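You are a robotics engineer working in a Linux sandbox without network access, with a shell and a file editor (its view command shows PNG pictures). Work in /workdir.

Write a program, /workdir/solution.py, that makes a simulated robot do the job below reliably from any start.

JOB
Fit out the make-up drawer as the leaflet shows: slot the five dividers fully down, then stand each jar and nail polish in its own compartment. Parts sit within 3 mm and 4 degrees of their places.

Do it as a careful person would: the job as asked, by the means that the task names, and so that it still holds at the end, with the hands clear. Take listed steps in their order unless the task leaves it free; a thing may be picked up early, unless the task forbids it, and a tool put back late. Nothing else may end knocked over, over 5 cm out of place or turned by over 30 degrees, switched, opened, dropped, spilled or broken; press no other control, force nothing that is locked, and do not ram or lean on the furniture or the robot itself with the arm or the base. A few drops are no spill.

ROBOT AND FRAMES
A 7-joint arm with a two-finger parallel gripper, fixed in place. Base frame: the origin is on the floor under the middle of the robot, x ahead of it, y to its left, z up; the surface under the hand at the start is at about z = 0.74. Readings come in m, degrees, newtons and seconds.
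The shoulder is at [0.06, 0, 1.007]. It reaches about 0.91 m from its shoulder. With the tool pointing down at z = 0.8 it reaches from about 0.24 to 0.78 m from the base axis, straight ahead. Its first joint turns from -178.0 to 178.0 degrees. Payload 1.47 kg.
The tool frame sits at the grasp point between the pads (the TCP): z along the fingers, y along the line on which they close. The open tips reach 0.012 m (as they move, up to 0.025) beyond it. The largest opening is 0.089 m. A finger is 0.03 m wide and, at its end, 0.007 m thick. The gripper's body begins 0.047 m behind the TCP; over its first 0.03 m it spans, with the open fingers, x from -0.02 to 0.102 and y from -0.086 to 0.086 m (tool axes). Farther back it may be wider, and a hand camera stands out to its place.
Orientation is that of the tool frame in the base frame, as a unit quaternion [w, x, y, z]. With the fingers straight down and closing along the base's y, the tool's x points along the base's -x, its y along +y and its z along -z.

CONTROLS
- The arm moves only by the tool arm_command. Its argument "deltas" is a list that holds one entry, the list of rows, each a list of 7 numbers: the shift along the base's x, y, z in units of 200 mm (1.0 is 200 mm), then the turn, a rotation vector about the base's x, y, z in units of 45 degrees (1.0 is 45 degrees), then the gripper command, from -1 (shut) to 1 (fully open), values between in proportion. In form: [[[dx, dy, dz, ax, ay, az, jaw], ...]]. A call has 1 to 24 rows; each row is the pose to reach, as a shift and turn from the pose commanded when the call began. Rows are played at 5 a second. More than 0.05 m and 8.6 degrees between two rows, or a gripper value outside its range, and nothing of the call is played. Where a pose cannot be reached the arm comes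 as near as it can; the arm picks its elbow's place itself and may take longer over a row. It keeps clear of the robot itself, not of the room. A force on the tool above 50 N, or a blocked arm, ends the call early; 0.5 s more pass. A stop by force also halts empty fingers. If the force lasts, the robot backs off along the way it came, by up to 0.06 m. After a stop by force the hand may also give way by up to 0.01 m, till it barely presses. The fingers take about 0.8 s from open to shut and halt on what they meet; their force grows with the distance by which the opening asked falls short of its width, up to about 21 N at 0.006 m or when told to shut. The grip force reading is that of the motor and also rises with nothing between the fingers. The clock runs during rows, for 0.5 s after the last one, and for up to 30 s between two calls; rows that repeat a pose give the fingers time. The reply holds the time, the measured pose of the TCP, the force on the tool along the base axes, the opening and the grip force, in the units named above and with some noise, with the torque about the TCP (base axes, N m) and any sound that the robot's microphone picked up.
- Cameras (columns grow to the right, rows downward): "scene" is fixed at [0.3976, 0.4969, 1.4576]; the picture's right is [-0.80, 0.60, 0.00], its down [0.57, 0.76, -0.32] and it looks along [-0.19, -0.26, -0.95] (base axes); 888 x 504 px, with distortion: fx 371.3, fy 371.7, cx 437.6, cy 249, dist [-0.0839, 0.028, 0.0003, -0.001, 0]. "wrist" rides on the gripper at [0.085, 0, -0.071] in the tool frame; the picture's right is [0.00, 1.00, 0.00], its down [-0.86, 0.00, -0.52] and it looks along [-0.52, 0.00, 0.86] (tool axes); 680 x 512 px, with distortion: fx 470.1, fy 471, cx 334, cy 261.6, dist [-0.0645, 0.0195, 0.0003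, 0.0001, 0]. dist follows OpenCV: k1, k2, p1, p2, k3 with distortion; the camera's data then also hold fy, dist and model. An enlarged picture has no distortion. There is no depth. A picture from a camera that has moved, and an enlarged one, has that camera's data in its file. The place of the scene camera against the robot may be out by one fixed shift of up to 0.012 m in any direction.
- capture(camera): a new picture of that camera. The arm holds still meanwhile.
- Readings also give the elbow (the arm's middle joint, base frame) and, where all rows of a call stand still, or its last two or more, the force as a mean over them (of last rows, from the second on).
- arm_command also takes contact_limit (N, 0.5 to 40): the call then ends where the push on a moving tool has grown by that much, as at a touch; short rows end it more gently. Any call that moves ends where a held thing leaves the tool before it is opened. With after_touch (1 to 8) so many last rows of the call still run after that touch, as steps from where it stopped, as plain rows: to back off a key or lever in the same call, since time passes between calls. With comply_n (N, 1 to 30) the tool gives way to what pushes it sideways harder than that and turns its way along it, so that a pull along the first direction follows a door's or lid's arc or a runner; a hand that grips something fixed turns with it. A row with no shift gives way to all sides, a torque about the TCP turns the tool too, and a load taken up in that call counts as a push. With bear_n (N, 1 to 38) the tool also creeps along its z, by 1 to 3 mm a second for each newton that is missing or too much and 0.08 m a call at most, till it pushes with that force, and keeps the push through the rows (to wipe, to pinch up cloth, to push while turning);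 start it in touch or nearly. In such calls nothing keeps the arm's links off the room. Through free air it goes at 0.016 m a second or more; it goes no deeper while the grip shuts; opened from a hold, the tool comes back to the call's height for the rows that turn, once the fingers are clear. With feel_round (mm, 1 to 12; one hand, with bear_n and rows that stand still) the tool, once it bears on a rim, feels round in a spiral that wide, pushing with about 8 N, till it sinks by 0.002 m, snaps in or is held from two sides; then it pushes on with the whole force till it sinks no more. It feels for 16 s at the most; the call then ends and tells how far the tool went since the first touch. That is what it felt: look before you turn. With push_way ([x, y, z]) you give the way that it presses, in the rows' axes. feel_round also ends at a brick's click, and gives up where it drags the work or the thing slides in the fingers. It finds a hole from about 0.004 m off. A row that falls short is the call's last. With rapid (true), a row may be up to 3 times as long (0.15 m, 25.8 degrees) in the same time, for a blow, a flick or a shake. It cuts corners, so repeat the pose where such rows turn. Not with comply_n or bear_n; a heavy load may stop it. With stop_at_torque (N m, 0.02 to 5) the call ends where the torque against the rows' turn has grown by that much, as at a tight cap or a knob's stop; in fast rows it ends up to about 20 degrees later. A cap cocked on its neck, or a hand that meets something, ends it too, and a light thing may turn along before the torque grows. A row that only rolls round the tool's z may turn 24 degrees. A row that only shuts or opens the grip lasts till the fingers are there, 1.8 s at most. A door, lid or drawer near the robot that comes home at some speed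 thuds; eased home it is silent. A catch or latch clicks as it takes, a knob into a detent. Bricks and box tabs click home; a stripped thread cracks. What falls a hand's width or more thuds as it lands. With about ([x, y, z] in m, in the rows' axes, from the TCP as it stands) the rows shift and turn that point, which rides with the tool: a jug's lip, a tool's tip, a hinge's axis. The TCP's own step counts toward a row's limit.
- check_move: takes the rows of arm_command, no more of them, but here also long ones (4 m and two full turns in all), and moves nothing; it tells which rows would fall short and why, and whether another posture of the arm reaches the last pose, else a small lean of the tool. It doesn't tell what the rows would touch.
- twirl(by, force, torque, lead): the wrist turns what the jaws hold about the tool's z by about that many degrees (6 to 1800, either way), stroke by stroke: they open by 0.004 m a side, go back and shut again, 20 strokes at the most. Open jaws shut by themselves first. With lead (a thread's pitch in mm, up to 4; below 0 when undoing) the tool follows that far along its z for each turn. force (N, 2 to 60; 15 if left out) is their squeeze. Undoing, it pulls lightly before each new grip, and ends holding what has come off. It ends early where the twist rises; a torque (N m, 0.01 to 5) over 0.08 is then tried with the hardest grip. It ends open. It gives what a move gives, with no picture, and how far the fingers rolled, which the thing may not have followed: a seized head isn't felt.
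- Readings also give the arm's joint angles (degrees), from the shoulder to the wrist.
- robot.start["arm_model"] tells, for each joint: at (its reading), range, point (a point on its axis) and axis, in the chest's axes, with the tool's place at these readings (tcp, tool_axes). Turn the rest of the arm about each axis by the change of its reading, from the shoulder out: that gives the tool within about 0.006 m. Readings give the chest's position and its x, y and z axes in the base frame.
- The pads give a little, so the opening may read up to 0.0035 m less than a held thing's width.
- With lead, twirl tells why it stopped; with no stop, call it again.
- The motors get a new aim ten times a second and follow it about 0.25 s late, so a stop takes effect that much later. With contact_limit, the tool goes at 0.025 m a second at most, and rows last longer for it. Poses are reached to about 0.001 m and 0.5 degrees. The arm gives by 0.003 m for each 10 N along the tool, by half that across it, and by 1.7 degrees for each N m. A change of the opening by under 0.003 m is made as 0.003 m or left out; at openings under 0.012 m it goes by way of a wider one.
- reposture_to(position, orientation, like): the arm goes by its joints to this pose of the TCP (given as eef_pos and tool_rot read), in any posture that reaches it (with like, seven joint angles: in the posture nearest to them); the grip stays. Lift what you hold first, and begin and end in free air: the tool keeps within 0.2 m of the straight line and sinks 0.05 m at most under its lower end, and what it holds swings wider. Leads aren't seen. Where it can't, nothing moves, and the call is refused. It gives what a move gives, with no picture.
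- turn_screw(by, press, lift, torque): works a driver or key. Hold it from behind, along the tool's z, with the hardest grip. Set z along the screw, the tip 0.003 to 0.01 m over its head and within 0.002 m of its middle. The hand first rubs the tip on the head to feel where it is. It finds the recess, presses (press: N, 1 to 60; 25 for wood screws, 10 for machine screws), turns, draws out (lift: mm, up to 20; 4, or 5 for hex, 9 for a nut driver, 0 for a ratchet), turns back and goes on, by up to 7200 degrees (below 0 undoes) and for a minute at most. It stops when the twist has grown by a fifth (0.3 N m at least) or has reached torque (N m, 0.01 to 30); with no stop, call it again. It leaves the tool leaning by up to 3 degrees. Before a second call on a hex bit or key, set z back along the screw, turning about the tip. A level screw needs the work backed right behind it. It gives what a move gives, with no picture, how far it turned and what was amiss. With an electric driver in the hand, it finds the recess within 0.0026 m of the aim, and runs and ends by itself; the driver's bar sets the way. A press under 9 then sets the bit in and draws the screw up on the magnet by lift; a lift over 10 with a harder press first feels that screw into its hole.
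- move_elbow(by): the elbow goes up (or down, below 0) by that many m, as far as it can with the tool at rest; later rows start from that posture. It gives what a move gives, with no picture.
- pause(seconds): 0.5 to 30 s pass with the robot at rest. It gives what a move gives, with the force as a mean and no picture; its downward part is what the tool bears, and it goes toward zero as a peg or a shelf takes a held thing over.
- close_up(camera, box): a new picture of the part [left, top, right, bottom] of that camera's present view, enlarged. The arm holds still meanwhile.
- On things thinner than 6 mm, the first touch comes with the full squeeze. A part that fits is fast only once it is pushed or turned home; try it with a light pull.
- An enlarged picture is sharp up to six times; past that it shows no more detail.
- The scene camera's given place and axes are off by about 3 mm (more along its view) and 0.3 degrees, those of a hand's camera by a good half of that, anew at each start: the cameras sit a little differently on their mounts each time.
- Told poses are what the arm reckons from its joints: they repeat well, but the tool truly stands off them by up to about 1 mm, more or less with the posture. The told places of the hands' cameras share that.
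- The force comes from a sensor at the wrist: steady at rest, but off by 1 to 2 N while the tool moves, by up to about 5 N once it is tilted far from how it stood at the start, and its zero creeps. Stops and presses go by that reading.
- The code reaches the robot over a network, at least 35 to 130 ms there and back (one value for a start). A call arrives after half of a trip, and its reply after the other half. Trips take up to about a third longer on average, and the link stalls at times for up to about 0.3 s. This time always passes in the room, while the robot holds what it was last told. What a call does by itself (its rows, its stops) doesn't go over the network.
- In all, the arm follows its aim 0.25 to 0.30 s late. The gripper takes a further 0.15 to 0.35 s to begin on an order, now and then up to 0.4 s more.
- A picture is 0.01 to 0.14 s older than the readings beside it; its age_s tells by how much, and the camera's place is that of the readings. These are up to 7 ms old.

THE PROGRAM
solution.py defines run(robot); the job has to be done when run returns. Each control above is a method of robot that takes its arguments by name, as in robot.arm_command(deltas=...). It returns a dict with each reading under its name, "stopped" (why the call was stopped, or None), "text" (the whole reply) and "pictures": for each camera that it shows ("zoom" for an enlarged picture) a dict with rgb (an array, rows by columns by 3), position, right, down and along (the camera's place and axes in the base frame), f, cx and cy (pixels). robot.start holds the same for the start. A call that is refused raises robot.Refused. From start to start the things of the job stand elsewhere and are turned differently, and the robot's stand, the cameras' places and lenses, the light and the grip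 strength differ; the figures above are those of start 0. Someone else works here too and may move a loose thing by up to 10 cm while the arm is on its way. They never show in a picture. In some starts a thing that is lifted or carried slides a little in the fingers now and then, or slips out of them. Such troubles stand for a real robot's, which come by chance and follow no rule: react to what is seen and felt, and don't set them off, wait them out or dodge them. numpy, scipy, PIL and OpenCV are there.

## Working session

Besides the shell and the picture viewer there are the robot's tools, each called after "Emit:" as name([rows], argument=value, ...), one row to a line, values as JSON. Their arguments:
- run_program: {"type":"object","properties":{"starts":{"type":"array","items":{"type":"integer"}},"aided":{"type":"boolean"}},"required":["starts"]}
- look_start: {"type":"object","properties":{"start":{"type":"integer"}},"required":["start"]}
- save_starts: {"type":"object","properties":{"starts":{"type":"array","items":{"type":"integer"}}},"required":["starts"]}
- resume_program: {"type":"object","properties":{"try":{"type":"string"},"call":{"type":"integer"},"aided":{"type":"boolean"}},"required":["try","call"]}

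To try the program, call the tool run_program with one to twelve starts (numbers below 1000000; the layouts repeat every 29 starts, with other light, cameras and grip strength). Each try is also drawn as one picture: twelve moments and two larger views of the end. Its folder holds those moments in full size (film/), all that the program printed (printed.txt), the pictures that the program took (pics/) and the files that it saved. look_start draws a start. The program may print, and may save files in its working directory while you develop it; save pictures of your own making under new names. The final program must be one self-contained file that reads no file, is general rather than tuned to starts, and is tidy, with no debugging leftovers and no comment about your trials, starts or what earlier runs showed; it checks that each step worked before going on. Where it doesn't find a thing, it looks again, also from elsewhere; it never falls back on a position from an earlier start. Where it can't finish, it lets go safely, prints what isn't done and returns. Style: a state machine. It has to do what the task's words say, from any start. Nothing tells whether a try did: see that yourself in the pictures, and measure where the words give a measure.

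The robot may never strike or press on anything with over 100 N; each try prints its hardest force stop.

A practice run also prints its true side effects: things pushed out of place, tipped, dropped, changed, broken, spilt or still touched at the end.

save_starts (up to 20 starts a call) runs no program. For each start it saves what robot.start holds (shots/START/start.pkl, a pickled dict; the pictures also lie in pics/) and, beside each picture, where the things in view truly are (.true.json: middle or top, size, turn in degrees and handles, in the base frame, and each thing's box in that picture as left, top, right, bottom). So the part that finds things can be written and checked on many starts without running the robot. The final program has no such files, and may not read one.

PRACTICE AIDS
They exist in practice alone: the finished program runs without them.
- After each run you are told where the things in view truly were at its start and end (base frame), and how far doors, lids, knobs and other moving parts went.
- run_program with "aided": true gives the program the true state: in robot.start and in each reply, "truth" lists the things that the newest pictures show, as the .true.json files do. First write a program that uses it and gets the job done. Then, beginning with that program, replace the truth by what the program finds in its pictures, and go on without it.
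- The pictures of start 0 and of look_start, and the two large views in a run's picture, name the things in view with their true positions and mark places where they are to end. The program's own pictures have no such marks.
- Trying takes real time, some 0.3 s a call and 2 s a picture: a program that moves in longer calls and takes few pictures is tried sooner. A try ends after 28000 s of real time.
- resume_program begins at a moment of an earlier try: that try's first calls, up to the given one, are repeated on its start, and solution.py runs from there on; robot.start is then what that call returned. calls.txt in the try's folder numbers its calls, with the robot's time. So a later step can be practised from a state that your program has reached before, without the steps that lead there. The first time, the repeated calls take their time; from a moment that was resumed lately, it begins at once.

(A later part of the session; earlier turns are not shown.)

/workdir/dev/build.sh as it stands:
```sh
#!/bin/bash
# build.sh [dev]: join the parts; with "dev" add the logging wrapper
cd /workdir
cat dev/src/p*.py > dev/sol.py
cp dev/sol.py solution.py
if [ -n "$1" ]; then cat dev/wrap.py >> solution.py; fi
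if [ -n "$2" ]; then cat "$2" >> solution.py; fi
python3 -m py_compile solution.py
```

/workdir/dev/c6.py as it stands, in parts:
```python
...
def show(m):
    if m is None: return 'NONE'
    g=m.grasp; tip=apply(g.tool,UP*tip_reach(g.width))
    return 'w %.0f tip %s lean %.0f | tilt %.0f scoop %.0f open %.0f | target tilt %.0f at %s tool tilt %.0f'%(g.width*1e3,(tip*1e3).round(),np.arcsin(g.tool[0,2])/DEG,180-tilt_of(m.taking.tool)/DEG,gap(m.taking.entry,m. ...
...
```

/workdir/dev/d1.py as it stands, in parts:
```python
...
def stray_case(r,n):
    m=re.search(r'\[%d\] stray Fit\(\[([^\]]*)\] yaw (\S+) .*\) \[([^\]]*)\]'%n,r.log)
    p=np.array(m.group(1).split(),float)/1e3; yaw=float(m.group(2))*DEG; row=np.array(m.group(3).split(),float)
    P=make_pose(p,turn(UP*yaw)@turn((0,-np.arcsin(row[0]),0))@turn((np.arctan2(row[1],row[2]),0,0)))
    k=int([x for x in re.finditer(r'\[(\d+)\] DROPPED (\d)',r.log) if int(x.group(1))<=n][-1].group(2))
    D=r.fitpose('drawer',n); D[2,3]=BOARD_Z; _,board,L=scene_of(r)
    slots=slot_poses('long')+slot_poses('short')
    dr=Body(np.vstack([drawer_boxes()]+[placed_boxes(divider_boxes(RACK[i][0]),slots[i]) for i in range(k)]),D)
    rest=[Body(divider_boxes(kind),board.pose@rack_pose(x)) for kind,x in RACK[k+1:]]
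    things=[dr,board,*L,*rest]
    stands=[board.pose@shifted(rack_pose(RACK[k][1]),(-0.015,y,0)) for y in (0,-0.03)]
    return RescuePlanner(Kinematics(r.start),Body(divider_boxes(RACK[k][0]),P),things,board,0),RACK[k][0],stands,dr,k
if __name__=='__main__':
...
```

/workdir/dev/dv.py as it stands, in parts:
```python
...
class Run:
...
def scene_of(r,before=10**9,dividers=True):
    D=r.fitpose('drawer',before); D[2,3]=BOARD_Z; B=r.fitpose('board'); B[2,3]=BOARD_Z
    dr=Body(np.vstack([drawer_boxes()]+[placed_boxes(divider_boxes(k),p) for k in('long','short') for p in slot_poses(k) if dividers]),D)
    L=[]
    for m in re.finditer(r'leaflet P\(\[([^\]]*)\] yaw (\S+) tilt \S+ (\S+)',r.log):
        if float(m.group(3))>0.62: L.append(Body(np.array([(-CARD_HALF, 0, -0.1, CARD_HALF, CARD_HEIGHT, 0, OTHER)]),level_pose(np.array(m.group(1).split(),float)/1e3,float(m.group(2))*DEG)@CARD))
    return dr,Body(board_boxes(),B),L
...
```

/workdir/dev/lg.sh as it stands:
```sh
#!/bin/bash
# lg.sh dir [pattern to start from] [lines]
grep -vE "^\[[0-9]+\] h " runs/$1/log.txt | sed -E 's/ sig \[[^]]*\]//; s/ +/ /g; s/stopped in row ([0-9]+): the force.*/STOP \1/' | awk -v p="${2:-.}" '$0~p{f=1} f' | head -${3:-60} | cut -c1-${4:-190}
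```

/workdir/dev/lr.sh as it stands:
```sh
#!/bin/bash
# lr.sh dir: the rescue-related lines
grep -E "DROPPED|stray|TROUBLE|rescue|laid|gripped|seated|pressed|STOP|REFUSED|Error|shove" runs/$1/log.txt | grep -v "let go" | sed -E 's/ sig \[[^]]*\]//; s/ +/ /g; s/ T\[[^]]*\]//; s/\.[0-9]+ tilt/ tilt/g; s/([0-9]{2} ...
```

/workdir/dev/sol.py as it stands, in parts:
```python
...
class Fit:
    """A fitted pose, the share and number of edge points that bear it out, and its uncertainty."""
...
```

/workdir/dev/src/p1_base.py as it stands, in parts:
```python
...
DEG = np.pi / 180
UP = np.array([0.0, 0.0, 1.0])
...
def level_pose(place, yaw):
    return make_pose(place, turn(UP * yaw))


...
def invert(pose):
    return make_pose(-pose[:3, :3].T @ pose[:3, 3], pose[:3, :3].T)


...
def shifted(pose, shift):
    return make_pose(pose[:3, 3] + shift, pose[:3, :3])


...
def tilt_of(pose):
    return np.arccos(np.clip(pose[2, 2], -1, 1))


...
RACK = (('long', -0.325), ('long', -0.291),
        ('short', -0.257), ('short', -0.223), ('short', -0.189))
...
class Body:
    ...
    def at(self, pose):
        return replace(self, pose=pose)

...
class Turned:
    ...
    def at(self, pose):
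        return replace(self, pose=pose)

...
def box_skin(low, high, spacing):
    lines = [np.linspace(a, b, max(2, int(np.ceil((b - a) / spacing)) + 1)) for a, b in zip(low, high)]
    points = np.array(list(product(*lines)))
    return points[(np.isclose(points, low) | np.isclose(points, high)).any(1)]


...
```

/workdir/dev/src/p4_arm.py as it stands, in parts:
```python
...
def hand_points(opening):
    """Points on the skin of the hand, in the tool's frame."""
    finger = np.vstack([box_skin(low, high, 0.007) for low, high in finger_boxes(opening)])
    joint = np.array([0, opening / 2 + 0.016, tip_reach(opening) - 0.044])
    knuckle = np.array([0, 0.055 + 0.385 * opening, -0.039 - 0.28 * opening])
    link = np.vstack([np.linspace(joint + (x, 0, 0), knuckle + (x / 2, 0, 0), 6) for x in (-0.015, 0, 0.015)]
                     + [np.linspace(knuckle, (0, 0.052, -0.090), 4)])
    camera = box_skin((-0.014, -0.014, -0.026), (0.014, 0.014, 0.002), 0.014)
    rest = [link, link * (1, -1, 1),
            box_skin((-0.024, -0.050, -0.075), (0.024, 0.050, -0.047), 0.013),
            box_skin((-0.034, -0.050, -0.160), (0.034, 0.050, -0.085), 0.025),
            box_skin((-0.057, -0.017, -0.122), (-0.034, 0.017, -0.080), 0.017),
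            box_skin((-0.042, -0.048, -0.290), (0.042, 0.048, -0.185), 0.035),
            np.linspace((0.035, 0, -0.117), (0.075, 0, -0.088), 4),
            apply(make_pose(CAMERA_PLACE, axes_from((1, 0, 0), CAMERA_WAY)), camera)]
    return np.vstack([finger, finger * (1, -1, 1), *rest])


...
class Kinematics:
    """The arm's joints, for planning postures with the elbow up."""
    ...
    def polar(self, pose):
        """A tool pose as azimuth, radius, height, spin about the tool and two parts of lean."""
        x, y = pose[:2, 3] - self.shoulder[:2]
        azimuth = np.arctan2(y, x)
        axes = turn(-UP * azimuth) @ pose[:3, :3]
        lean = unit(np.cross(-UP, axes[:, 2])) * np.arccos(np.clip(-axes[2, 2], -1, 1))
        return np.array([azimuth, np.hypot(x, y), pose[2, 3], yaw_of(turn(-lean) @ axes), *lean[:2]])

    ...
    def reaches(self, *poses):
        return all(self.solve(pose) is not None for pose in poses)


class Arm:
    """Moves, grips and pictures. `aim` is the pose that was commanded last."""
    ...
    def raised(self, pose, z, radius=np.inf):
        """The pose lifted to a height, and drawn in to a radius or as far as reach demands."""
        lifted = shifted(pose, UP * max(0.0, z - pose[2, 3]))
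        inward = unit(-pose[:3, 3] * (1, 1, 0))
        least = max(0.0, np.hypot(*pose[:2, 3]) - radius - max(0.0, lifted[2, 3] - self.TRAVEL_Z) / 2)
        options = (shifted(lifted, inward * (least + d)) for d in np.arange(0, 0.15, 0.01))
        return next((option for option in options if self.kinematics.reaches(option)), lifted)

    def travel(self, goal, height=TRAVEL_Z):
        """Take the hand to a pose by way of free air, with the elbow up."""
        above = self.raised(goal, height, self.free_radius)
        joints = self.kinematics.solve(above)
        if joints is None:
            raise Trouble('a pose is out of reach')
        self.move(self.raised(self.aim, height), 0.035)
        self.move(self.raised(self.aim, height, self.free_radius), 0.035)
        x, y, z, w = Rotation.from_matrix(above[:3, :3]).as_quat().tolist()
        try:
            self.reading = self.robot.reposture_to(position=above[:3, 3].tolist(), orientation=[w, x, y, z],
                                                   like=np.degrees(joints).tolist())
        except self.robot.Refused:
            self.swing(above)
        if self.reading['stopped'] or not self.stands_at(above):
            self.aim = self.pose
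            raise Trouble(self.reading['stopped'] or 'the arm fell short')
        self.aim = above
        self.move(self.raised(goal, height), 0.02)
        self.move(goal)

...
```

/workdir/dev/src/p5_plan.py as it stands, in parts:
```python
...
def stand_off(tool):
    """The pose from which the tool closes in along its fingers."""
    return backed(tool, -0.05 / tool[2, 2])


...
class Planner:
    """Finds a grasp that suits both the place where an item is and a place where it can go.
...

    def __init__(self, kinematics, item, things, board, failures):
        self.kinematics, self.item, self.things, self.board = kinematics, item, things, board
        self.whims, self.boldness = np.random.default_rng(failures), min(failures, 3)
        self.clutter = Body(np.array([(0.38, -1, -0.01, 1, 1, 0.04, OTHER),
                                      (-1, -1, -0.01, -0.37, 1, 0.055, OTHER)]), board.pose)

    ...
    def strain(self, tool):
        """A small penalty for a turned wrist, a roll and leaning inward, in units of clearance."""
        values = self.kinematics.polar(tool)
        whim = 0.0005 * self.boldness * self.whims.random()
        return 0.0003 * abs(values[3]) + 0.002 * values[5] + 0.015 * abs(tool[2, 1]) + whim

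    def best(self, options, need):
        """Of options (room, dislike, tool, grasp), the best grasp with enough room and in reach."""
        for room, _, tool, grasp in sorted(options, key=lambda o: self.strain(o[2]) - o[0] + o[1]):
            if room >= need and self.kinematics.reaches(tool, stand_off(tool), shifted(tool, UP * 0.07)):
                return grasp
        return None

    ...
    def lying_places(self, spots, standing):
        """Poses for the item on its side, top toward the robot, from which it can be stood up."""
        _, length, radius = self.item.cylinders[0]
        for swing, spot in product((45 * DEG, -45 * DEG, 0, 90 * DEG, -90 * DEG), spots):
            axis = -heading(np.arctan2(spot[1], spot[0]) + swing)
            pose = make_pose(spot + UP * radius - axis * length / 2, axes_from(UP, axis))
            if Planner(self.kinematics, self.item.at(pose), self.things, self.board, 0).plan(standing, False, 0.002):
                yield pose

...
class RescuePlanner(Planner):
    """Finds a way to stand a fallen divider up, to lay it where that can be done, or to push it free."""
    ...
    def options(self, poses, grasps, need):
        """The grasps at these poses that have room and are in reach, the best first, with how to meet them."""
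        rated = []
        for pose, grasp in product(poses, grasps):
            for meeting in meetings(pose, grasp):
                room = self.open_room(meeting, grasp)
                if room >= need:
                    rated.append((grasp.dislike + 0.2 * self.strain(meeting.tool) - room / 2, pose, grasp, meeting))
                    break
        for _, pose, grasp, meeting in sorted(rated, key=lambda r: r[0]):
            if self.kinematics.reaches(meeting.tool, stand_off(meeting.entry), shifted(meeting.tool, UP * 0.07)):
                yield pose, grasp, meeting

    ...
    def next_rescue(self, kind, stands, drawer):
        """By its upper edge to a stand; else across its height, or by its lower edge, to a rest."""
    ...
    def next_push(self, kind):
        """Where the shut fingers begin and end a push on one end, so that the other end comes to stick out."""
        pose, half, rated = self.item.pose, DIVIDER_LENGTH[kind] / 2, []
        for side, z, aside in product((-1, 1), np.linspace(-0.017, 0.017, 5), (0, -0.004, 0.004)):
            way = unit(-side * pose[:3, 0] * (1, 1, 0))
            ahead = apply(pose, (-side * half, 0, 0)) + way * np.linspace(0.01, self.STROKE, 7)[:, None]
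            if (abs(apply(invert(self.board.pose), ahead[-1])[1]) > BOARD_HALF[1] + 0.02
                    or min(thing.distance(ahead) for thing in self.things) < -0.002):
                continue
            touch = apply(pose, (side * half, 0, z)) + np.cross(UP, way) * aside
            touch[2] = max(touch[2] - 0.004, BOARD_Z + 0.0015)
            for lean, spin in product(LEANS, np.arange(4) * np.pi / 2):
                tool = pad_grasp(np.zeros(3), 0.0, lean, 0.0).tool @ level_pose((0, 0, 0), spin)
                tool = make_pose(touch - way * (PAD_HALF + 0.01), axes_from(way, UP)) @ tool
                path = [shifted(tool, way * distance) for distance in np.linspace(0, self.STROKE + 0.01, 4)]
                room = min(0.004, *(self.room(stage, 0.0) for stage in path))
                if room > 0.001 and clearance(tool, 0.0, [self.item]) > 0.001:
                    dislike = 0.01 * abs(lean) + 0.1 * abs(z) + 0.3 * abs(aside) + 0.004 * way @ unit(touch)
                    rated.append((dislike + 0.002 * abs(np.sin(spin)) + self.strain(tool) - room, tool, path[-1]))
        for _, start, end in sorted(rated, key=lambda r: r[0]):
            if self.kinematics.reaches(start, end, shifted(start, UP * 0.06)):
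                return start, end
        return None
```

```bash
cd /workdir; grep -n "box_skin" dev/src/*.py | grep -v p4_arm; python3 - <<'E'
p='dev/src/p1_base.py'; s=open(p).read()
s=s.replace("""    lines = [np.linspace(a, b, max(2, int(np.ceil((b - a) / spacing)) + 1)) for a, b in zip(low, high)]
    points = np.array(list(product(*lines)))
""","""    counts = np.ceil(np.subtract(high, low) / spacing).astype(int) + 1
    points = np.array(list(product(*map(np.linspace, low, high, counts))))
""")
open(p,'w').write(s)
p='dev/src/p4_arm.py'; s=open(p).read()
s=s.replace("box_skin(low, high, 0.007) for","box_skin(low, high, (0.007, 0.0036, 0.007)) for")
s=s.replace('''    def travel(self, goal, height=TRAVEL_Z):''','''    def can_work_at(self, tool, start):
        """Whether the hand can travel to `start`, close in to `tool` and lift from there."""
        return (self.kinematics.reaches(tool, start, shifted(tool, UP * 0.07))
                and self.kinematics.reaches(self.raised(start, self.TRAVEL_Z, self.free_radius)))

    def travel(self, goal, height=TRAVEL_Z):''')
open(p,'w').write(s)
p='dev/src/p5_plan.py'; s=open(p).read()
s=s.replace("""    def __init__(self, kinematics, item, things, board, failures):
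        self.kinematics, self.item, self.things, self.board = kinematics, item, things, board""","""    def __init__(self, arm, item, things, board, failures):
        self.arm, self.item, self.things, self.board = arm, item, things, board""")
s=s.replace("values = self.kinematics.polar(tool)","values = self.arm.kinematics.polar(tool)")
s=s.replace("if room >= need and self.kinematics.reaches(tool, stand_off(tool), shifted(tool, UP * 0.07)):","if room >= need and self.arm.can_work_at(tool, stand_off(tool)):")
s=s.replace("Planner(self.kinematics, self.item.at(pose)","Planner(self.arm, self.item.at(pose)")
s=s.replace("if self.kinematics.reaches(meeting.tool, stand_off(meeting.entry), shifted(meeting.tool, UP * 0.07)):","if self.arm.can_work_at(meeting.tool, stand_off(meeting.entry)):")
s=s.replace("if self.kinematics.reaches(start, end, shifted(start, UP * 0.06)):","if self.arm.can_work_at(end, shifted(start, UP * 0.06)):")
open(p,'w').write(s)
p='dev/src/p7_job.py'; s=open(p).read()
s=s.replace("Planner(self.kinematics, ","Planner(self.arm, ")
open(p,'w').write(s)
p='dev/d1.py'; s=open(p).read()
s=s.replace("RescuePlanner(Kinematics(r.start),","RescuePlanner(arm_of(r),")
open(p,'w').write(s)
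open('dev/dv.py','a').write('''
def arm_of(r):
    class R: start=r.start
    a=Arm(R); L=scene_of(r)[2]
    m=[m for m in re.finditer(r'leaflet P\\(\\[([^\\]]*)\\] yaw (\\S+) tilt \\S+ (\\S+)',r.log) if float(m.group(3))>0.62][0]
    P=level_pose(np.array(m.group(1).split(),float)/1e3,float(m.group(2))*DEG); a.free_radius=P[:3,3]@P[:3,1]-0.07
    return a
''')
E
grep -n kinematics dev/src/p5_plan.py; dev/build.sh
cat > dev/d3.py <<'E'
import sys; sys.path.insert(0,'dev')
from d1 import *
for d in sys.argv[1:]:
    r=Run(d); last=None
    for m in re.finditer(r'\[(\d+)\] stray Fit.* sup (\S+) ',r.log):
        n=int(m.group(1))
        if float(m.group(2))<0.55: continue
        pl,kind,stands,dr,k=stray_case(r,n); P=invert(pl.board.pose)@pl.item.pose
        if last is not None and np.linalg.norm(last-P[:3,3])<0.002: continue
        last=P[:3,3]
        if tilt_of(P)<4*DEG and abs(P[2,3]-0.02)<0.003 and abs(P[0,3]-RACK[k][1])<0.008: continue
        t0=time.time(); mv=pl.next_rescue(kind,stands,dr)
        print(d[5:],n,k,(P[:3,3]*1e3).round().astype(int),'tilt %.0f'%(tilt_of(P)/DEG),show(mv).split('| target')[0] if mv else ('PUSH' if pl.next_push(kind) else 'NONE'),'t %.1f'%(time.time()-t0))
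E
python3 dev/d3.py runs/018_* runs/019_*
```

```text
dev/src/p1_base.py:204:def box_skin(low, high, spacing):
89:        values = self.arm.kinematics.polar(tool)
018_start0 135 1 [-292    0   21] tilt 4 w 4 tip [0. 0. 3.] lean 0 | tilt 4 scoop 0 open 12  t 2.9
018_start0 240 2 [-236    1   29] tilt 55 w 39 tip [  3. -11.  -4.] lean 14 | tilt 21 scoop 0 open 51  t 5.6
018_start0 260 2 [-242    3   22] tilt 65 PUSH t 16.3
018_start0 308 2 [-237    3   25] tilt 75 w 39 tip [ 0. -9. -3.] lean 0 | tilt 5 scoop 0 open 51  t 13.7
018_start0 326 2 [-242    4   23] tilt 65 PUSH t 16.9
018_start0 350 2 [-240    4   23] tilt 72 w 39 tip [-16.  -7.  -3.] lean 0 | tilt 3 scoop 0 open 51  t 16.0
018_start0 374 2 [-236    5   20] tilt 0 PUSH t 8.0
018_start0 386 2 [-236    5   17] tilt 4 PUSH t 8.4
018_start0 392 2 [-236    5   20] tilt 1 PUSH t 8.4
018_start3 42 0 [-312  -17   20] tilt 0 w 4 tip [ 0.  0. 10.] lean 0 | tilt 15 scoop 9 open 15  t 4.0
018_start3 227 2 [-66  22  76] tilt 3 w 4 tip [0. 0. 3.] lean 0 | tilt 3 scoop 0 open 12  t 2.2
018_start3 331 3 [-205    8   20] tilt 0 PUSH t 8.2
018_start3 337 3 [-205    8   18] tilt 1 PUSH t 8.9
018_start3 343 3 [-205    8   20] tilt 0 PUSH t 9.1
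018_start3 445 3 [-206    8   18] tilt 2 PUSH t 9.4
018_start3 451 3 [-205    8   20] tilt 1 PUSH t 8.3
018_start7 141 1 [-241  -49   21] tilt 12 w 4 tip [-85.   0.   3.] lean 0 | tilt 12 scoop 0 open 12  t 2.0
018_start7 193 1 [-268 -132   18] tilt 33 w 4 tip [0. 0. 3.] lean 0 | tilt 33 scoop 0 open 12  t 2.3
018_start7 298 1 [-256    0   20] tilt 6 w 4 tip [-128.    0.    3.] lean 0 | tilt 6 scoop 0 open 12  t 4.5
018_start7 326 2 [-271    0   20] tilt 0 w 4 tip [0. 0. 3.] lean 0 | tilt 0 scoop 0 open 12  t 2.3
018_start7 419 3 [-245    1   17] tilt 91 w 40 tip [ 0. -5. -0.] lean 0 | tilt 1 scoop 0 open 52  t 2.4
018_start7 449 3 [92 79 71] tilt 91 w 4 tip [-16.   0.   3.] lean 0 | tilt 51 scoop 21 open 27  t 1.5
018_start7 473 3 [-212  -28   16] tilt 91 w 40 tip [-93.  -1.  -0.] lean 28 | tilt 28 scoop 0 open 52  t 9.1
018_start7 501 3 [-81  91  70] tilt 90 w 4 tip [0. 0. 3.] lean 0 | tilt 50 scoop 21 open 27  t 1.6
018_start7 609 4 [-173  -15   20] tilt 0 w 4 tip [0. 0. 3.] lean 0 | tilt 0 scoop 0 open 12  t 1.9
018_start9 45 0 [-269  -54   43] tilt 91 PUSH t 21.1
018_start9 65 0 [-266  -54   43] tilt 91 PUSH t 22.1
018_start9 84 0 [-261  -53   42] tilt 91 PUSH t 20.9
018_start9 104 0 [-256  -53   43] tilt 91 PUSH t 22.4
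018_start9 123 0 [-251  -50   43] tilt 91 PUSH t 21.9
018_start9 142 0 [-244  -47   43] tilt 92 PUSH t 23.8
018_start9 161 0 [-239  -45   43] tilt 91 PUSH t 24.6
018_start9 180 0 [-235  -43   43] tilt 91 PUSH t 24.6
018_start9 200 0 [-232  -41   42] tilt 92 PUSH t 22.2
019_start0 219 2 [-234    2   29] tilt 55 w 39 tip [  3. -11.  -4.] lean 14 | tilt 20 scoop 0 open 51  t 4.2
019_start0 237 2 [-235    4   20] tilt 1 PUSH t 7.8
019_start0 252 2 [-232    4   34] tilt 19 w 4 tip [ 0.  0. 10.] lean 0 | tilt 4 scoop 9 open 15  t 6.2
019_start0 270 2 [-235    4   20] tilt 1 NONE t 8.0
019_start0 285 2 [-235   44   20] tilt 1 w 4 tip [-78.   0.   3.] lean -14 | tilt 15 scoop 0 open 12  t 1.6
019_start0 469 4 [-169   -4   12] tilt 115 PUSH t 9.2
019_start12 43 0 [-331   -6   16] tilt 91 w 40 tip [ 0. -3. -0.] lean 0 | tilt 1 scoop 0 open 46  t 8.2
019_start12 67 0 [86 40 75] tilt 89 w 4 tip [0. 0. 3.] lean 0 | tilt 49 scoop 21 open 27  t 1.3
019_start12 163 1 [-288    1   28] tilt 8 w 4 tip [0. 0. 3.] lean 0 | tilt 8 scoop 0 open 12  t 2.5
019_start12 180 1 [-290    4   28] tilt 8 w 4 tip [0. 0. 3.] lean 0 | tilt 8 scoop 0 open 12  t 2.5
019_start12 356 3 [-194    7   34] tilt 0 w 4 tip [0. 0. 3.] lean 0 | tilt 40 scoop 21 open 27  t 3.0
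019_start12 462 4 [ 8 24 69] tilt 11 w 4 tip [0. 0. 3.] lean 0 | tilt 11 scoop 0 open 12  t 1.6
019_start3 42 0 [-311  -17   20] tilt 0 w 4 tip [128.   0.  10.] lean 0 | tilt 0 scoop 0 open 12  t 4.2
019_start3 104 0 [-311  -59   20] tilt 0 w 4 tip [106.   0.   3.] lean 14 | tilt 14 scoop 0 open 12  t 2.3
019_start3 294 2 [-66  23  64] tilt 2 w 4 tip [0. 0. 3.] lean 0 | tilt 2 scoop 0 open 12  t 2.3
019_start3 394 3 [-207    4   21] tilt 1 w 4 tip [-16.   0.  10.] lean 0 | tilt 14 scoop 9 open 15  t 3.3
019_start9 45 0 [-266  -55   23] tilt 33 w 4 tip [-64.   0.   3.] lean 0 | tilt 33 scoop 0 open 12  t 2.7
019_start9 145 1 [-18  52  59] tilt 15 w 4 tip [0. 0. 3.] lean 0 | tilt 15 scoop 0 open 12  t 2.7
019_start9 231 1 [-256    0   21] tilt 9 w 4 tip [-128.    0.    3.] lean 0 | tilt 9 scoop 0 open 12  t 3.8
019_start9 405 4 [-200    0   28] tilt 39 w 4 tip [-47.   0.   3.] lean -28 | tilt 47 scoop 0 open 12  t 1.6
019_start9 445 4 [-206   -2   17] tilt 92 w 40 tip [ 0. -5. -0.] lean 0 | tilt 2 scoop 0 open 52  t 2.6
019_start9 470 4 [91 80 70] tilt 91 w 4 tip [-16.   0.   3.] lean 0 | tilt 51 scoop 21 open 27  t 1.1
```

```bash
cd /workdir; sed -i 's/np.linspace(-0.017, 0.017, 5), (0, -0.004, 0.004))/np.linspace(-0.018, 0.018, 5), (0, -0.005, 0.005))/; s/if room > 0.001 and clearance(tool, 0.0, \[self.item\]) > 0.001:/if room > 0.0005 and clearance(tool, 0.0, [self.item]) > 0.001:/' dev/src/p5_plan.py; dev/build.sh dev /tmp/extra.py; python3 dev/d3.py runs/019_start0 | cut -c1-80
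```

```text
019_start0 219 2 [-234    2   29] tilt 55 w 39 tip [  3. -11.  -4.] lean 14 | ti
019_start0 237 2 [-235    4   20] tilt 1 PUSH t 8.2
019_start0 252 2 [-232    4   34] tilt 19 w 4 tip [ 0.  0. 10.] lean 0 | tilt 4 
019_start0 270 2 [-235    4   20] tilt 1 PUSH t 8.1
019_start0 285 2 [-235   44   20] tilt 1 w 4 tip [-78.   0.   3.] lean -14 | til
019_start0 469 4 [-169   -4   12] tilt 115 PUSH t 9.9
```

Emit:
run_program(starts=[0,1,2,5,16,20], aided=true)

```text
start 0: the program ran to its end; ended at 633 s after 447 calls; force stops 0; side effects: none; picture: runs/020_start0/film.png
truly, at the start (base frame, m): make-up drawer middle [0.214, 0.509, 0.788], turned -47.0 degrees; long divider middle [-0.016, 0.74, 0.769], turned 43.0 degrees; long divider middle [0.008, 0.715, 0.769], turned 43.0 degrees; short divider middle [0.031, 0.69, 0.769], turned 43.0 degrees; short divider middle [0.054, 0.665, 0.769], turned 43.0 degrees; short divider middle [0.077, 0.64, 0.769], turned 43.0 degrees; pink jar middle [0.479, 0.303, 0.777], turned 40.0 degrees; blue jar middle [0.154, 0.311, 0.777], turned -79.0 degrees; yellow jar middle [0.296, 0.149, 0.777], turned 49.0 degrees; red nail polish middle [0.391, 0.39, 0.779], turned 173.0 degrees; purple nail polish middle [0.566, 0.465, 0.758], turned -48.0 degrees; teal nail polish middle [0.341, 0.311, 0.779], turned 175.0 degrees; green work board middle [0.207, 0.502, 0.751], turned -47.0 degrees
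truly, at the end (base frame, m): make-up drawer middle [0.214, 0.509, 0.788], turned -47.0 degrees; long divider middle [0.199, 0.496, 0.775], turned 133.0 degrees; long divider middle [0.246, 0.54, 0.775], turned 133.0 degrees; short divider middle [0.178, 0.565, 0.775], turned 43.0 degrees; short divider middle [0.223, 0.518, 0.775], turned 43.0 degrees; short divider middle [0.267, 0.47, 0.775], turned 43.0 degrees; pink jar middle [0.479, 0.303, 0.777], turned 40.0 degrees; blue jar middle [0.154, 0.311, 0.777], turned -79.0 degrees; yellow jar middle [0.296, 0.149, 0.777], turned 49.0 degrees; red nail polish middle [0.391, 0.39, 0.779], turned 173.0 degrees; purple nail polish middle [0.566, 0.465, 0.758], turned -48.0 degrees; teal nail polish middle [0.341, 0.311, 0.779], turned 175.0 degrees; green work board middle [0.207, 0.502, 0.751], turned -47.0 degrees; drawer leaflet middle [0.433, 0.746, 0.873], turned -37.0 degrees
dividers done [np.True_, np.True_, np.True_, np.True_, np.True_] 5

start 1: the program ran to its end; ended at 354 s after 163 calls; force stops 0; side effects: none; picture: runs/020_start1/film.png
truly, at the start (base frame, m): make-up drawer middle [0.286, 0.518, 0.788], turned -46.0 degrees; long divider middle [0.053, 0.744, 0.769], turned 44.0 degrees; long divider middle [0.077, 0.72, 0.769], turned 44.0 degrees; short divider middle [0.1, 0.696, 0.769], turned 44.0 degrees; short divider middle [0.124, 0.671, 0.769], turned 44.0 degrees; short divider middle [0.148, 0.647, 0.769], turned 44.0 degrees; pink jar middle [0.602, 0.424, 0.777], turned 3.0 degrees; blue jar middle [0.395, 0.139, 0.777], turned -164.0 degrees; yellow jar middle [0.277, 0.279, 0.777], turned -171.0 degrees; red nail polish middle [0.546, 0.473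, 0.779], turned 121.0 degrees; purple nail polish middle [0.448, 0.379, 0.779], turned 117.0 degrees; teal nail polish middle [0.368, 0.248, 0.779], turned -113.0 degrees; green work board middle [0.279, 0.511, 0.751], turned -46.0 degrees
truly, at the end (base frame, m): make-up drawer middle [0.286, 0.518, 0.788], turned -46.0 degrees; long divider middle [0.053, 0.744, 0.769], turned 44.0 degrees; long divider middle [0.077, 0.72, 0.769], turned 44.0 degrees; short divider middle [0.1, 0.696, 0.769], turned 44.0 degrees; short divider middle [0.124, 0.671, 0.769], turned 44.0 degrees; short divider middle [0.148, 0.647, 0.769], turned 44.0 degrees; pink jar middle [0.602, 0.424, 0.777], turned 3.0 degrees; blue jar middle [0.395, 0.139, 0.777], turned -164.0 degrees; yellow jar middle [0.277, 0.279, 0.777], turned -171.0 degrees; red nail polish middle [0.546, 0.473, 0.779], turned 121.0 degrees; purple nail polish middle [0.448, 0.379, 0.779], turned 117.0 degrees; teal nail polish middle [0.368, 0.248, 0.779], turned -113.0 degrees
dividers done [] 30

start 2: the program ran to its end; ended at 819 s after 312 calls; force stops 0; side effects: none; picture: runs/020_start2/film.png
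truly, at the start (base frame, m): make-up drawer middle [0.292, 0.442, 0.788], turned -45.0 degrees; long divider middle [0.056, 0.665, 0.769], turned 45.0 degrees; long divider middle [0.08, 0.641, 0.769], turned 45.0 degrees; short divider middle [0.104, 0.617, 0.769], turned 45.0 degrees; short divider middle [0.128, 0.593, 0.769], turned 45.0 degrees; short divider middle [0.151, 0.569, 0.769], turned 45.0 degrees; pink jar middle [0.604, 0.308, 0.777], turned 31.0 degrees; blue jar middle [0.381, 0.091, 0.777], turned -50.0 degrees; yellow jar middle [0.481, 0.252, 0.777], turned -135.0 degrees; red nail polish middle [0.472, 0.355, 0.779], turned 62.0 degrees; purple nail polish middle [0.521, 0.441, 0.779], turned -144.0 degrees; teal nail polish middle [0.364, 0.178, 0.779], turned -140.0 degrees; green work board middle [0.285, 0.435, 0.751], turned -45.0 degrees; drawer leaflet middle [0.515, 0.671, 0.873], turned -40.0 degrees
truly, at the end (base frame, m): make-up drawer middle [0.292, 0.442, 0.788], turned -45.0 degrees; long divider middle [0.089, 0.693, 0.761], turned 43.0 degrees; long divider middle [0.08, 0.641, 0.769], turned 45.0 degrees; short divider middle [0.104, 0.617, 0.769], turned 45.0 degrees; short divider middle [0.128, 0.593, 0.769], turned 45.0 degrees; short divider middle [0.151, 0.569, 0.769], turned 45.0 degrees; pink jar middle [0.604, 0.308, 0.777], turned 31.0 degrees; blue jar middle [0.381, 0.091, 0.777], turned -50.0 degrees; yellow jar middle [0.481, 0.252, 0.777], turned -135.0 degrees; red nail polish middle [0.472, 0.355, 0.779], turned 62.0 degrees; purple nail polish middle [0.521, 0.441, 0.779], turned -144.0 degrees; teal nail polish middle [0.364, 0.178, 0.779], turned -140.0 degrees; green work board middle [0.285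, 0.435, 0.751], turned -45.0 degrees; purple t-shirt middle [-0.056, 0.803, 0.773], its own corners (two of the hem, then the upper outer ends) [[0.0, 0.779, 0.741], [-0.069, 0.781, 0.741], [-0.123, 0.886, 0.744], [-0.05, 0.849, 0.741]], the middle of its top edge [-0.043, 0.833, 0.802], 18% lying open; drawer leaflet middle [0.515, 0.671, 0.873], turned -40.0 degrees
dividers done [False, False, False, False, False] 30

start 5: the program ran to its end; ended at 592 s after 374 calls; force stops 0; side effects: none; picture: runs/020_start5/film.png
truly, at the start (base frame, m): make-up drawer middle [0.305, 0.439, 0.788], turned -44.0 degrees; long divider middle [0.064, 0.657, 0.769], turned 46.0 degrees; long divider middle [0.088, 0.634, 0.769], turned 46.0 degrees; short divider middle [0.113, 0.61, 0.769], turned 46.0 degrees; short divider middle [0.137, 0.587, 0.769], turned 46.0 degrees; short divider middle [0.162, 0.563, 0.769], turned 46.0 degrees; pink jar middle [0.628, 0.275, 0.777], turned -155.0 degrees; blue jar middle [0.397, 0.063, 0.773], turned 38.0 degrees; yellow jar middle [0.474, 0.21, 0.777], turned 135.0 degrees; red nail polish middle [0.45, 0.51, 0.779], turned -45.0 degrees; purple nail polish middle [0.49, 0.286, 0.779], turned 134.0 degrees; teal nail polish middle [0.444, 0.315, 0.779], turned 58.0 degrees; green work board middle [0.298, 0.432, 0.751], turned -44.0 degrees; drawer leaflet middle [0.546, 0.653, 0.873], turned -45.0 degrees; folded teal t-shirt middle [0.666, 0.054, 0.771], turned -44.0 degrees
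truly, at the end (base frame, m): make-up drawer middle [0.305, 0.439, 0.788], turned -44.0 degrees; long divider middle [0.291, 0.426, 0.775], turned 136.0 degrees; long divider middle [0.336, 0.471, 0.775], turned 136.0 degrees; short divider middle [0.267, 0.494, 0.775], turned 46.0 degrees; short divider middle [0.314, 0.449, 0.775], turned 46.0 degrees; short divider middle [0.36, 0.403, 0.775], turned 46.0 degrees; pink jar middle [0.628, 0.275, 0.777], turned -155.0 degrees; blue jar middle [0.397, 0.063, 0.773], turned 38.0 degrees; yellow jar middle [0.474, 0.21, 0.777], turned 135.0 degrees; red nail polish middle [0.451, 0.51, 0.779], turned -45.0 degrees; purple nail polish middle [0.49, 0.286, 0.779], turned 134.0 degrees; teal nail polish middle [0.444, 0.315, 0.779], turned 58.0 degrees; green work board middle [0.298, 0.432, 0.751], turned -44.0 degrees; drawer leaflet middle [0.546, 0.653, 0.873], turned -45.0 degrees
dividers done [True, np.True_, np.True_, True, np.True_] 5

start 16: the program ran to its end; ended at 1005 s after 602 calls; force stops 0; side effects: none; picture: runs/020_start16/film.png
truly, at the start (base frame, m): make-up drawer middle [0.352, 0.37, 0.788], turned -46.0 degrees; long divider middle [0.12, 0.598, 0.769], turned 44.0 degrees; long divider middle [0.144, 0.573, 0.769], turned 44.0 degrees; short divider middle [0.167, 0.549, 0.769], turned 44.0 degrees; short divider middle [0.191, 0.524, 0.769], turned 44.0 degrees; short divider middle [0.214, 0.5, 0.769], turned 44.0 degrees; pink jar middle [0.468, 0.043, 0.777], turned 167.0 degrees; blue jar middle [0.353, 0.119, 0.777], turned 158.0 degrees; yellow jar middle [0.279, 0.207, 0.777], turned -117.0 degrees; red nail polish middle [0.642, 0.289, 0.779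], turned -70.0 degrees; purple nail polish middle [0.417, 0.173, 0.779], turned 136.0 degrees; teal nail polish middle [0.51, 0.192, 0.779], turned -51.0 degrees; green work board middle [0.345, 0.363, 0.751], turned -46.0 degrees; drawer leaflet middle [0.562, 0.588, 0.873], turned -44.0 degrees
truly, at the end (base frame, m): make-up drawer middle [0.352, 0.37, 0.788], turned -46.0 degrees; long divider middle [0.338, 0.357, 0.775], turned 134.0 degrees; long divider middle [0.384, 0.401, 0.775], turned 134.0 degrees; short divider middle [0.316, 0.426, 0.775], turned 44.0 degrees; short divider middle [0.361, 0.379, 0.775], turned -136.0 degrees; short divider middle [0.407, 0.332, 0.775], turned 44.0 degrees; pink jar middle [0.468, 0.043, 0.777], turned 167.0 degrees; blue jar middle [0.353, 0.119, 0.777], turned 158.0 degrees; yellow jar middle [0.279, 0.207, 0.777], turned -117.0 degrees; red nail polish middle [0.642, 0.289, 0.779], turned -70.0 degrees; purple nail polish middle [0.417, 0.173, 0.779], turned 136.0 degrees; teal nail polish middle [0.51, 0.192, 0.779], turned -51.0 degrees; green work board middle [0.345, 0.363, 0.751], turned -46.0 degrees; drawer leaflet middle [0.562, 0.588, 0.873], turned -44.0 degrees
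dividers done [True, np.True_, np.True_, np.True_, True] 9

start 20: the program ran to its end; ended at 454 s after 189 calls; force stops 0; side effects: none; picture: runs/020_start20/film.png
truly, at the start (base frame, m): make-up drawer middle [0.283, 0.429, 0.788], turned -46.0 degrees; long divider middle [0.05, 0.656, 0.769], turned 44.0 degrees; long divider middle [0.073, 0.631, 0.769], turned 44.0 degrees; short divider middle [0.097, 0.607, 0.769], turned 44.0 degrees; short divider middle [0.121, 0.583, 0.769], turned 44.0 degrees; short divider middle [0.144, 0.558, 0.769], turned 44.0 degrees; pink jar middle [0.624, 0.34, 0.774], turned 2.0 degrees; blue jar middle [0.4, 0.108, 0.777], turned -149.0 degrees; yellow jar middle [0.491, 0.124, 0.774], turned 104.0 degrees; red nail polish middle [0.466, 0.275, 0.779], turned 60.0 degrees; purple nail polish middle [0.38, 0.231, 0.779], turned 97.0 degrees; teal nail polish middle [0.501, 0.51, 0.757], turned -44.0 degrees; green work board middle [0.276, 0.422, 0.751], turned -46.0 degrees; drawer leaflet middle [0.533, 0.653, 0.873], turned -40.0 degrees
truly, at the end (base frame, m): make-up drawer middle [0.283, 0.429, 0.788], turned -46.0 degrees; long divider middle [0.05, 0.656, 0.769], turned 44.0 degrees; long divider middle [0.073, 0.631, 0.769], turned 44.0 degrees; short divider middle [0.097, 0.607, 0.769], turned 44.0 degrees; short divider middle [0.121, 0.583, 0.769], turned 44.0 degrees; short divider middle [0.144, 0.558, 0.769], turned 44.0 degrees; pink jar middle [0.624, 0.34, 0.774], turned 2.0 degrees; blue jar middle [0.4, 0.108, 0.777], turned -149.0 degrees; yellow jar middle [0.491, 0.124, 0.774], turned 104.0 degrees; red nail polish middle [0.466, 0.275, 0.779], turned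 60.0 degrees; purple nail polish middle [0.38, 0.231, 0.779], turned 97.0 degrees; teal nail polish middle [0.501, 0.51, 0.757], turned -44.0 degrees
dividers done [] 30
```

```bash
cd /workdir; dev/lg.sh 020_start1 . 14; dev/lg.sh 020_start20 . 14; dev/lr.sh 020_start2 200 | grep -vE "gripped" | cut -c1-200 | head -24
```

```text
[0] == find_drawer 
[1] seek P([285.6 521.6 749. ] yaw -46.67 tilt 0.0) 0.6112
[4] seek P([295.6 528.6 749. ] yaw -46.67 tilt 0.0) 0.5512
[6] seek P([296. 525. 749.] yaw -45.67 tilt 0.0) 0.6622
[8] seek P([296. 529. 749.] yaw -46.67 tilt 0.0) 0.5547
[10] seek P([298. 526. 749.] yaw -47.17 tilt 0.0) 0.5367
[10] TROUBLE find_drawer a pose is out of reach
[10] == recover 
[10] == find_drawer 
[11] seek P([285.6 520.6 749. ] yaw -46.67 tilt 0.0) 0.6126
[13] seek P([296.6 528.6 749. ] yaw -47.17 tilt 0.0) 0.5723
[15] seek P([293. 531. 749.] yaw -46.67 tilt 0.0) 0.543
[17] seek P([592.6 363.4 749. ] yaw -35.17 tilt 0.0) 0.419
[19] seek P([294. 527. 749.] yaw -46.67 tilt 0.0) 0.6588
[0] == find_drawer 
[1] seek P([286.8 439.2 749. ] yaw -45.17 tilt 0.0) 0.7975
[4] seek P([292.8 437.2 749. ] yaw -45.67 tilt 0.0) 0.5682
[6] seek P([294. 434.6 749. ] yaw -46.67 tilt 0.0) 0.6404
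[8] seek P([293. 436.6 749. ] yaw -46.17 tilt 0.0) 0.5485
[10] seek P([716.6 341. 749. ] yaw 23.33 tilt 0.0) 0.4224
[12] seek P([296. 438.6 749. ] yaw -45.17 tilt 0.0) 0.5839
[14] seek P([293. 436.6 749. ] yaw -45.17 tilt 0.0) 0.5273
[16] seek P([577.4 -31. 749. ] yaw -8.50 tilt 0.0) 0.3489
[16] TROUBLE find_drawer a pose is out of reach
[16] == recover 
[16] == find_drawer 
[17] seek P([287. 438.8 749. ] yaw -45.17 tilt 0.0) 0.8085
[19] seek P([292. 437.8 749. ] yaw -46.17 tilt 0.0) 0.5499
[34] DROPPED 0 P([ 55 663 889] yaw 45 tilt 179)
[42] stray Fit([ 54 661 777] yaw -136 tilt 3.55 sup 1.00 n 257) [-0.0616 -0.0068 0.9981]
[42] rescue 0.004 P([ 53 659 804] yaw 43 tilt 176) P([ 53 659 804] yaw 43 tilt 176) 0.012 P([ 23 653 769 ] yaw 44 tilt 0.0) P([ 23 653 796] yaw 44 tilt 180) [0. 0. 0.0276]
[56] laid P([ 23 653 796] yaw 44 tilt 179) [ 0.6828 -0.3623 0.0282] R([ 23 653 796] F[-0.3, -0.2, 0.3] w3.8 ff24 stopped in row 3: the force on the tool changed by as much as was asked; the commanded 
[73] STOP arm_command stopped in row 4: the held thing left the tool; the commanded pose is now the measured one
[73] TROUBLE pick_divider stopped in row 4: the held thing left the tool; the commanded pose is now the measured one
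[81] stray Fit([ 31 644 765 ] yaw 44 tilt 87 sup 0.97 n 325) [0.0031 0.9987 0.0512]
[81] shove P([-76 538 784] yaw 44 tilt 166) P([-40 573 784] yaw 44 tilt 166)
[96] stray Fit([ 60 673 765] yaw -135 tilt 85 sup 0.98 n 351) [-0.0019 -0.9963 0.0856]
[96] shove P([148 792 781] yaw 44 tilt 152) P([112 757 781] yaw 44 tilt 152)
[113] stray Fit([ 36 642 765] yaw 45 tilt 86 sup 0.98 n 262) [0.0014 0.9981 0.0614]
[113] shove P([-69 535 784] yaw 45 tilt 166) P([-34 571 784] yaw 45 tilt 166)
[128] stray Fit([ 65 672 765] yaw 44 tilt 85 sup 0.99 n 282) [-1.000e-04 9.971e-01 7.590e-02]
[128] shove P([-61 577 784] yaw 44 tilt 180) P([-26 612 784] yaw 44 tilt 180)
[143] stray Fit([ 88 691 761] yaw 43 tilt 87 sup 0.98 n 273) [0.075 0.9961 0.0468]
[143] TROUBLE judge_divider there is no way to take a fallen divider
[149] stray Fit([ 88 691 762] yaw 43 tilt 88 sup 0.97 n 245) [0.0768 0.9964 0.0349]
[149] TROUBLE judge_divider there is no way to take a fallen divider
[157] stray Fit([ 88 691 761] yaw -136 tilt 88 sup 0.98 n 262) [-0.0756 -0.9967 0.0293]
[157] TROUBLE judge_divider there is no way to take a fallen divider
[163] stray Fit([ 88 691 761] yaw 43 tilt 87 sup 0.97 n 272) [0.0726 0.9964 0.0436]
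[163] TROUBLE judge_divider there is no way to take a fallen divider
[169] stray Fit([ 88 691 762] yaw -136 tilt 88 sup 0.96 n 241) [-0.0688 -0.9973 0.0251]
[169] TROUBLE judge_divider there is no way to take a fallen divider
```

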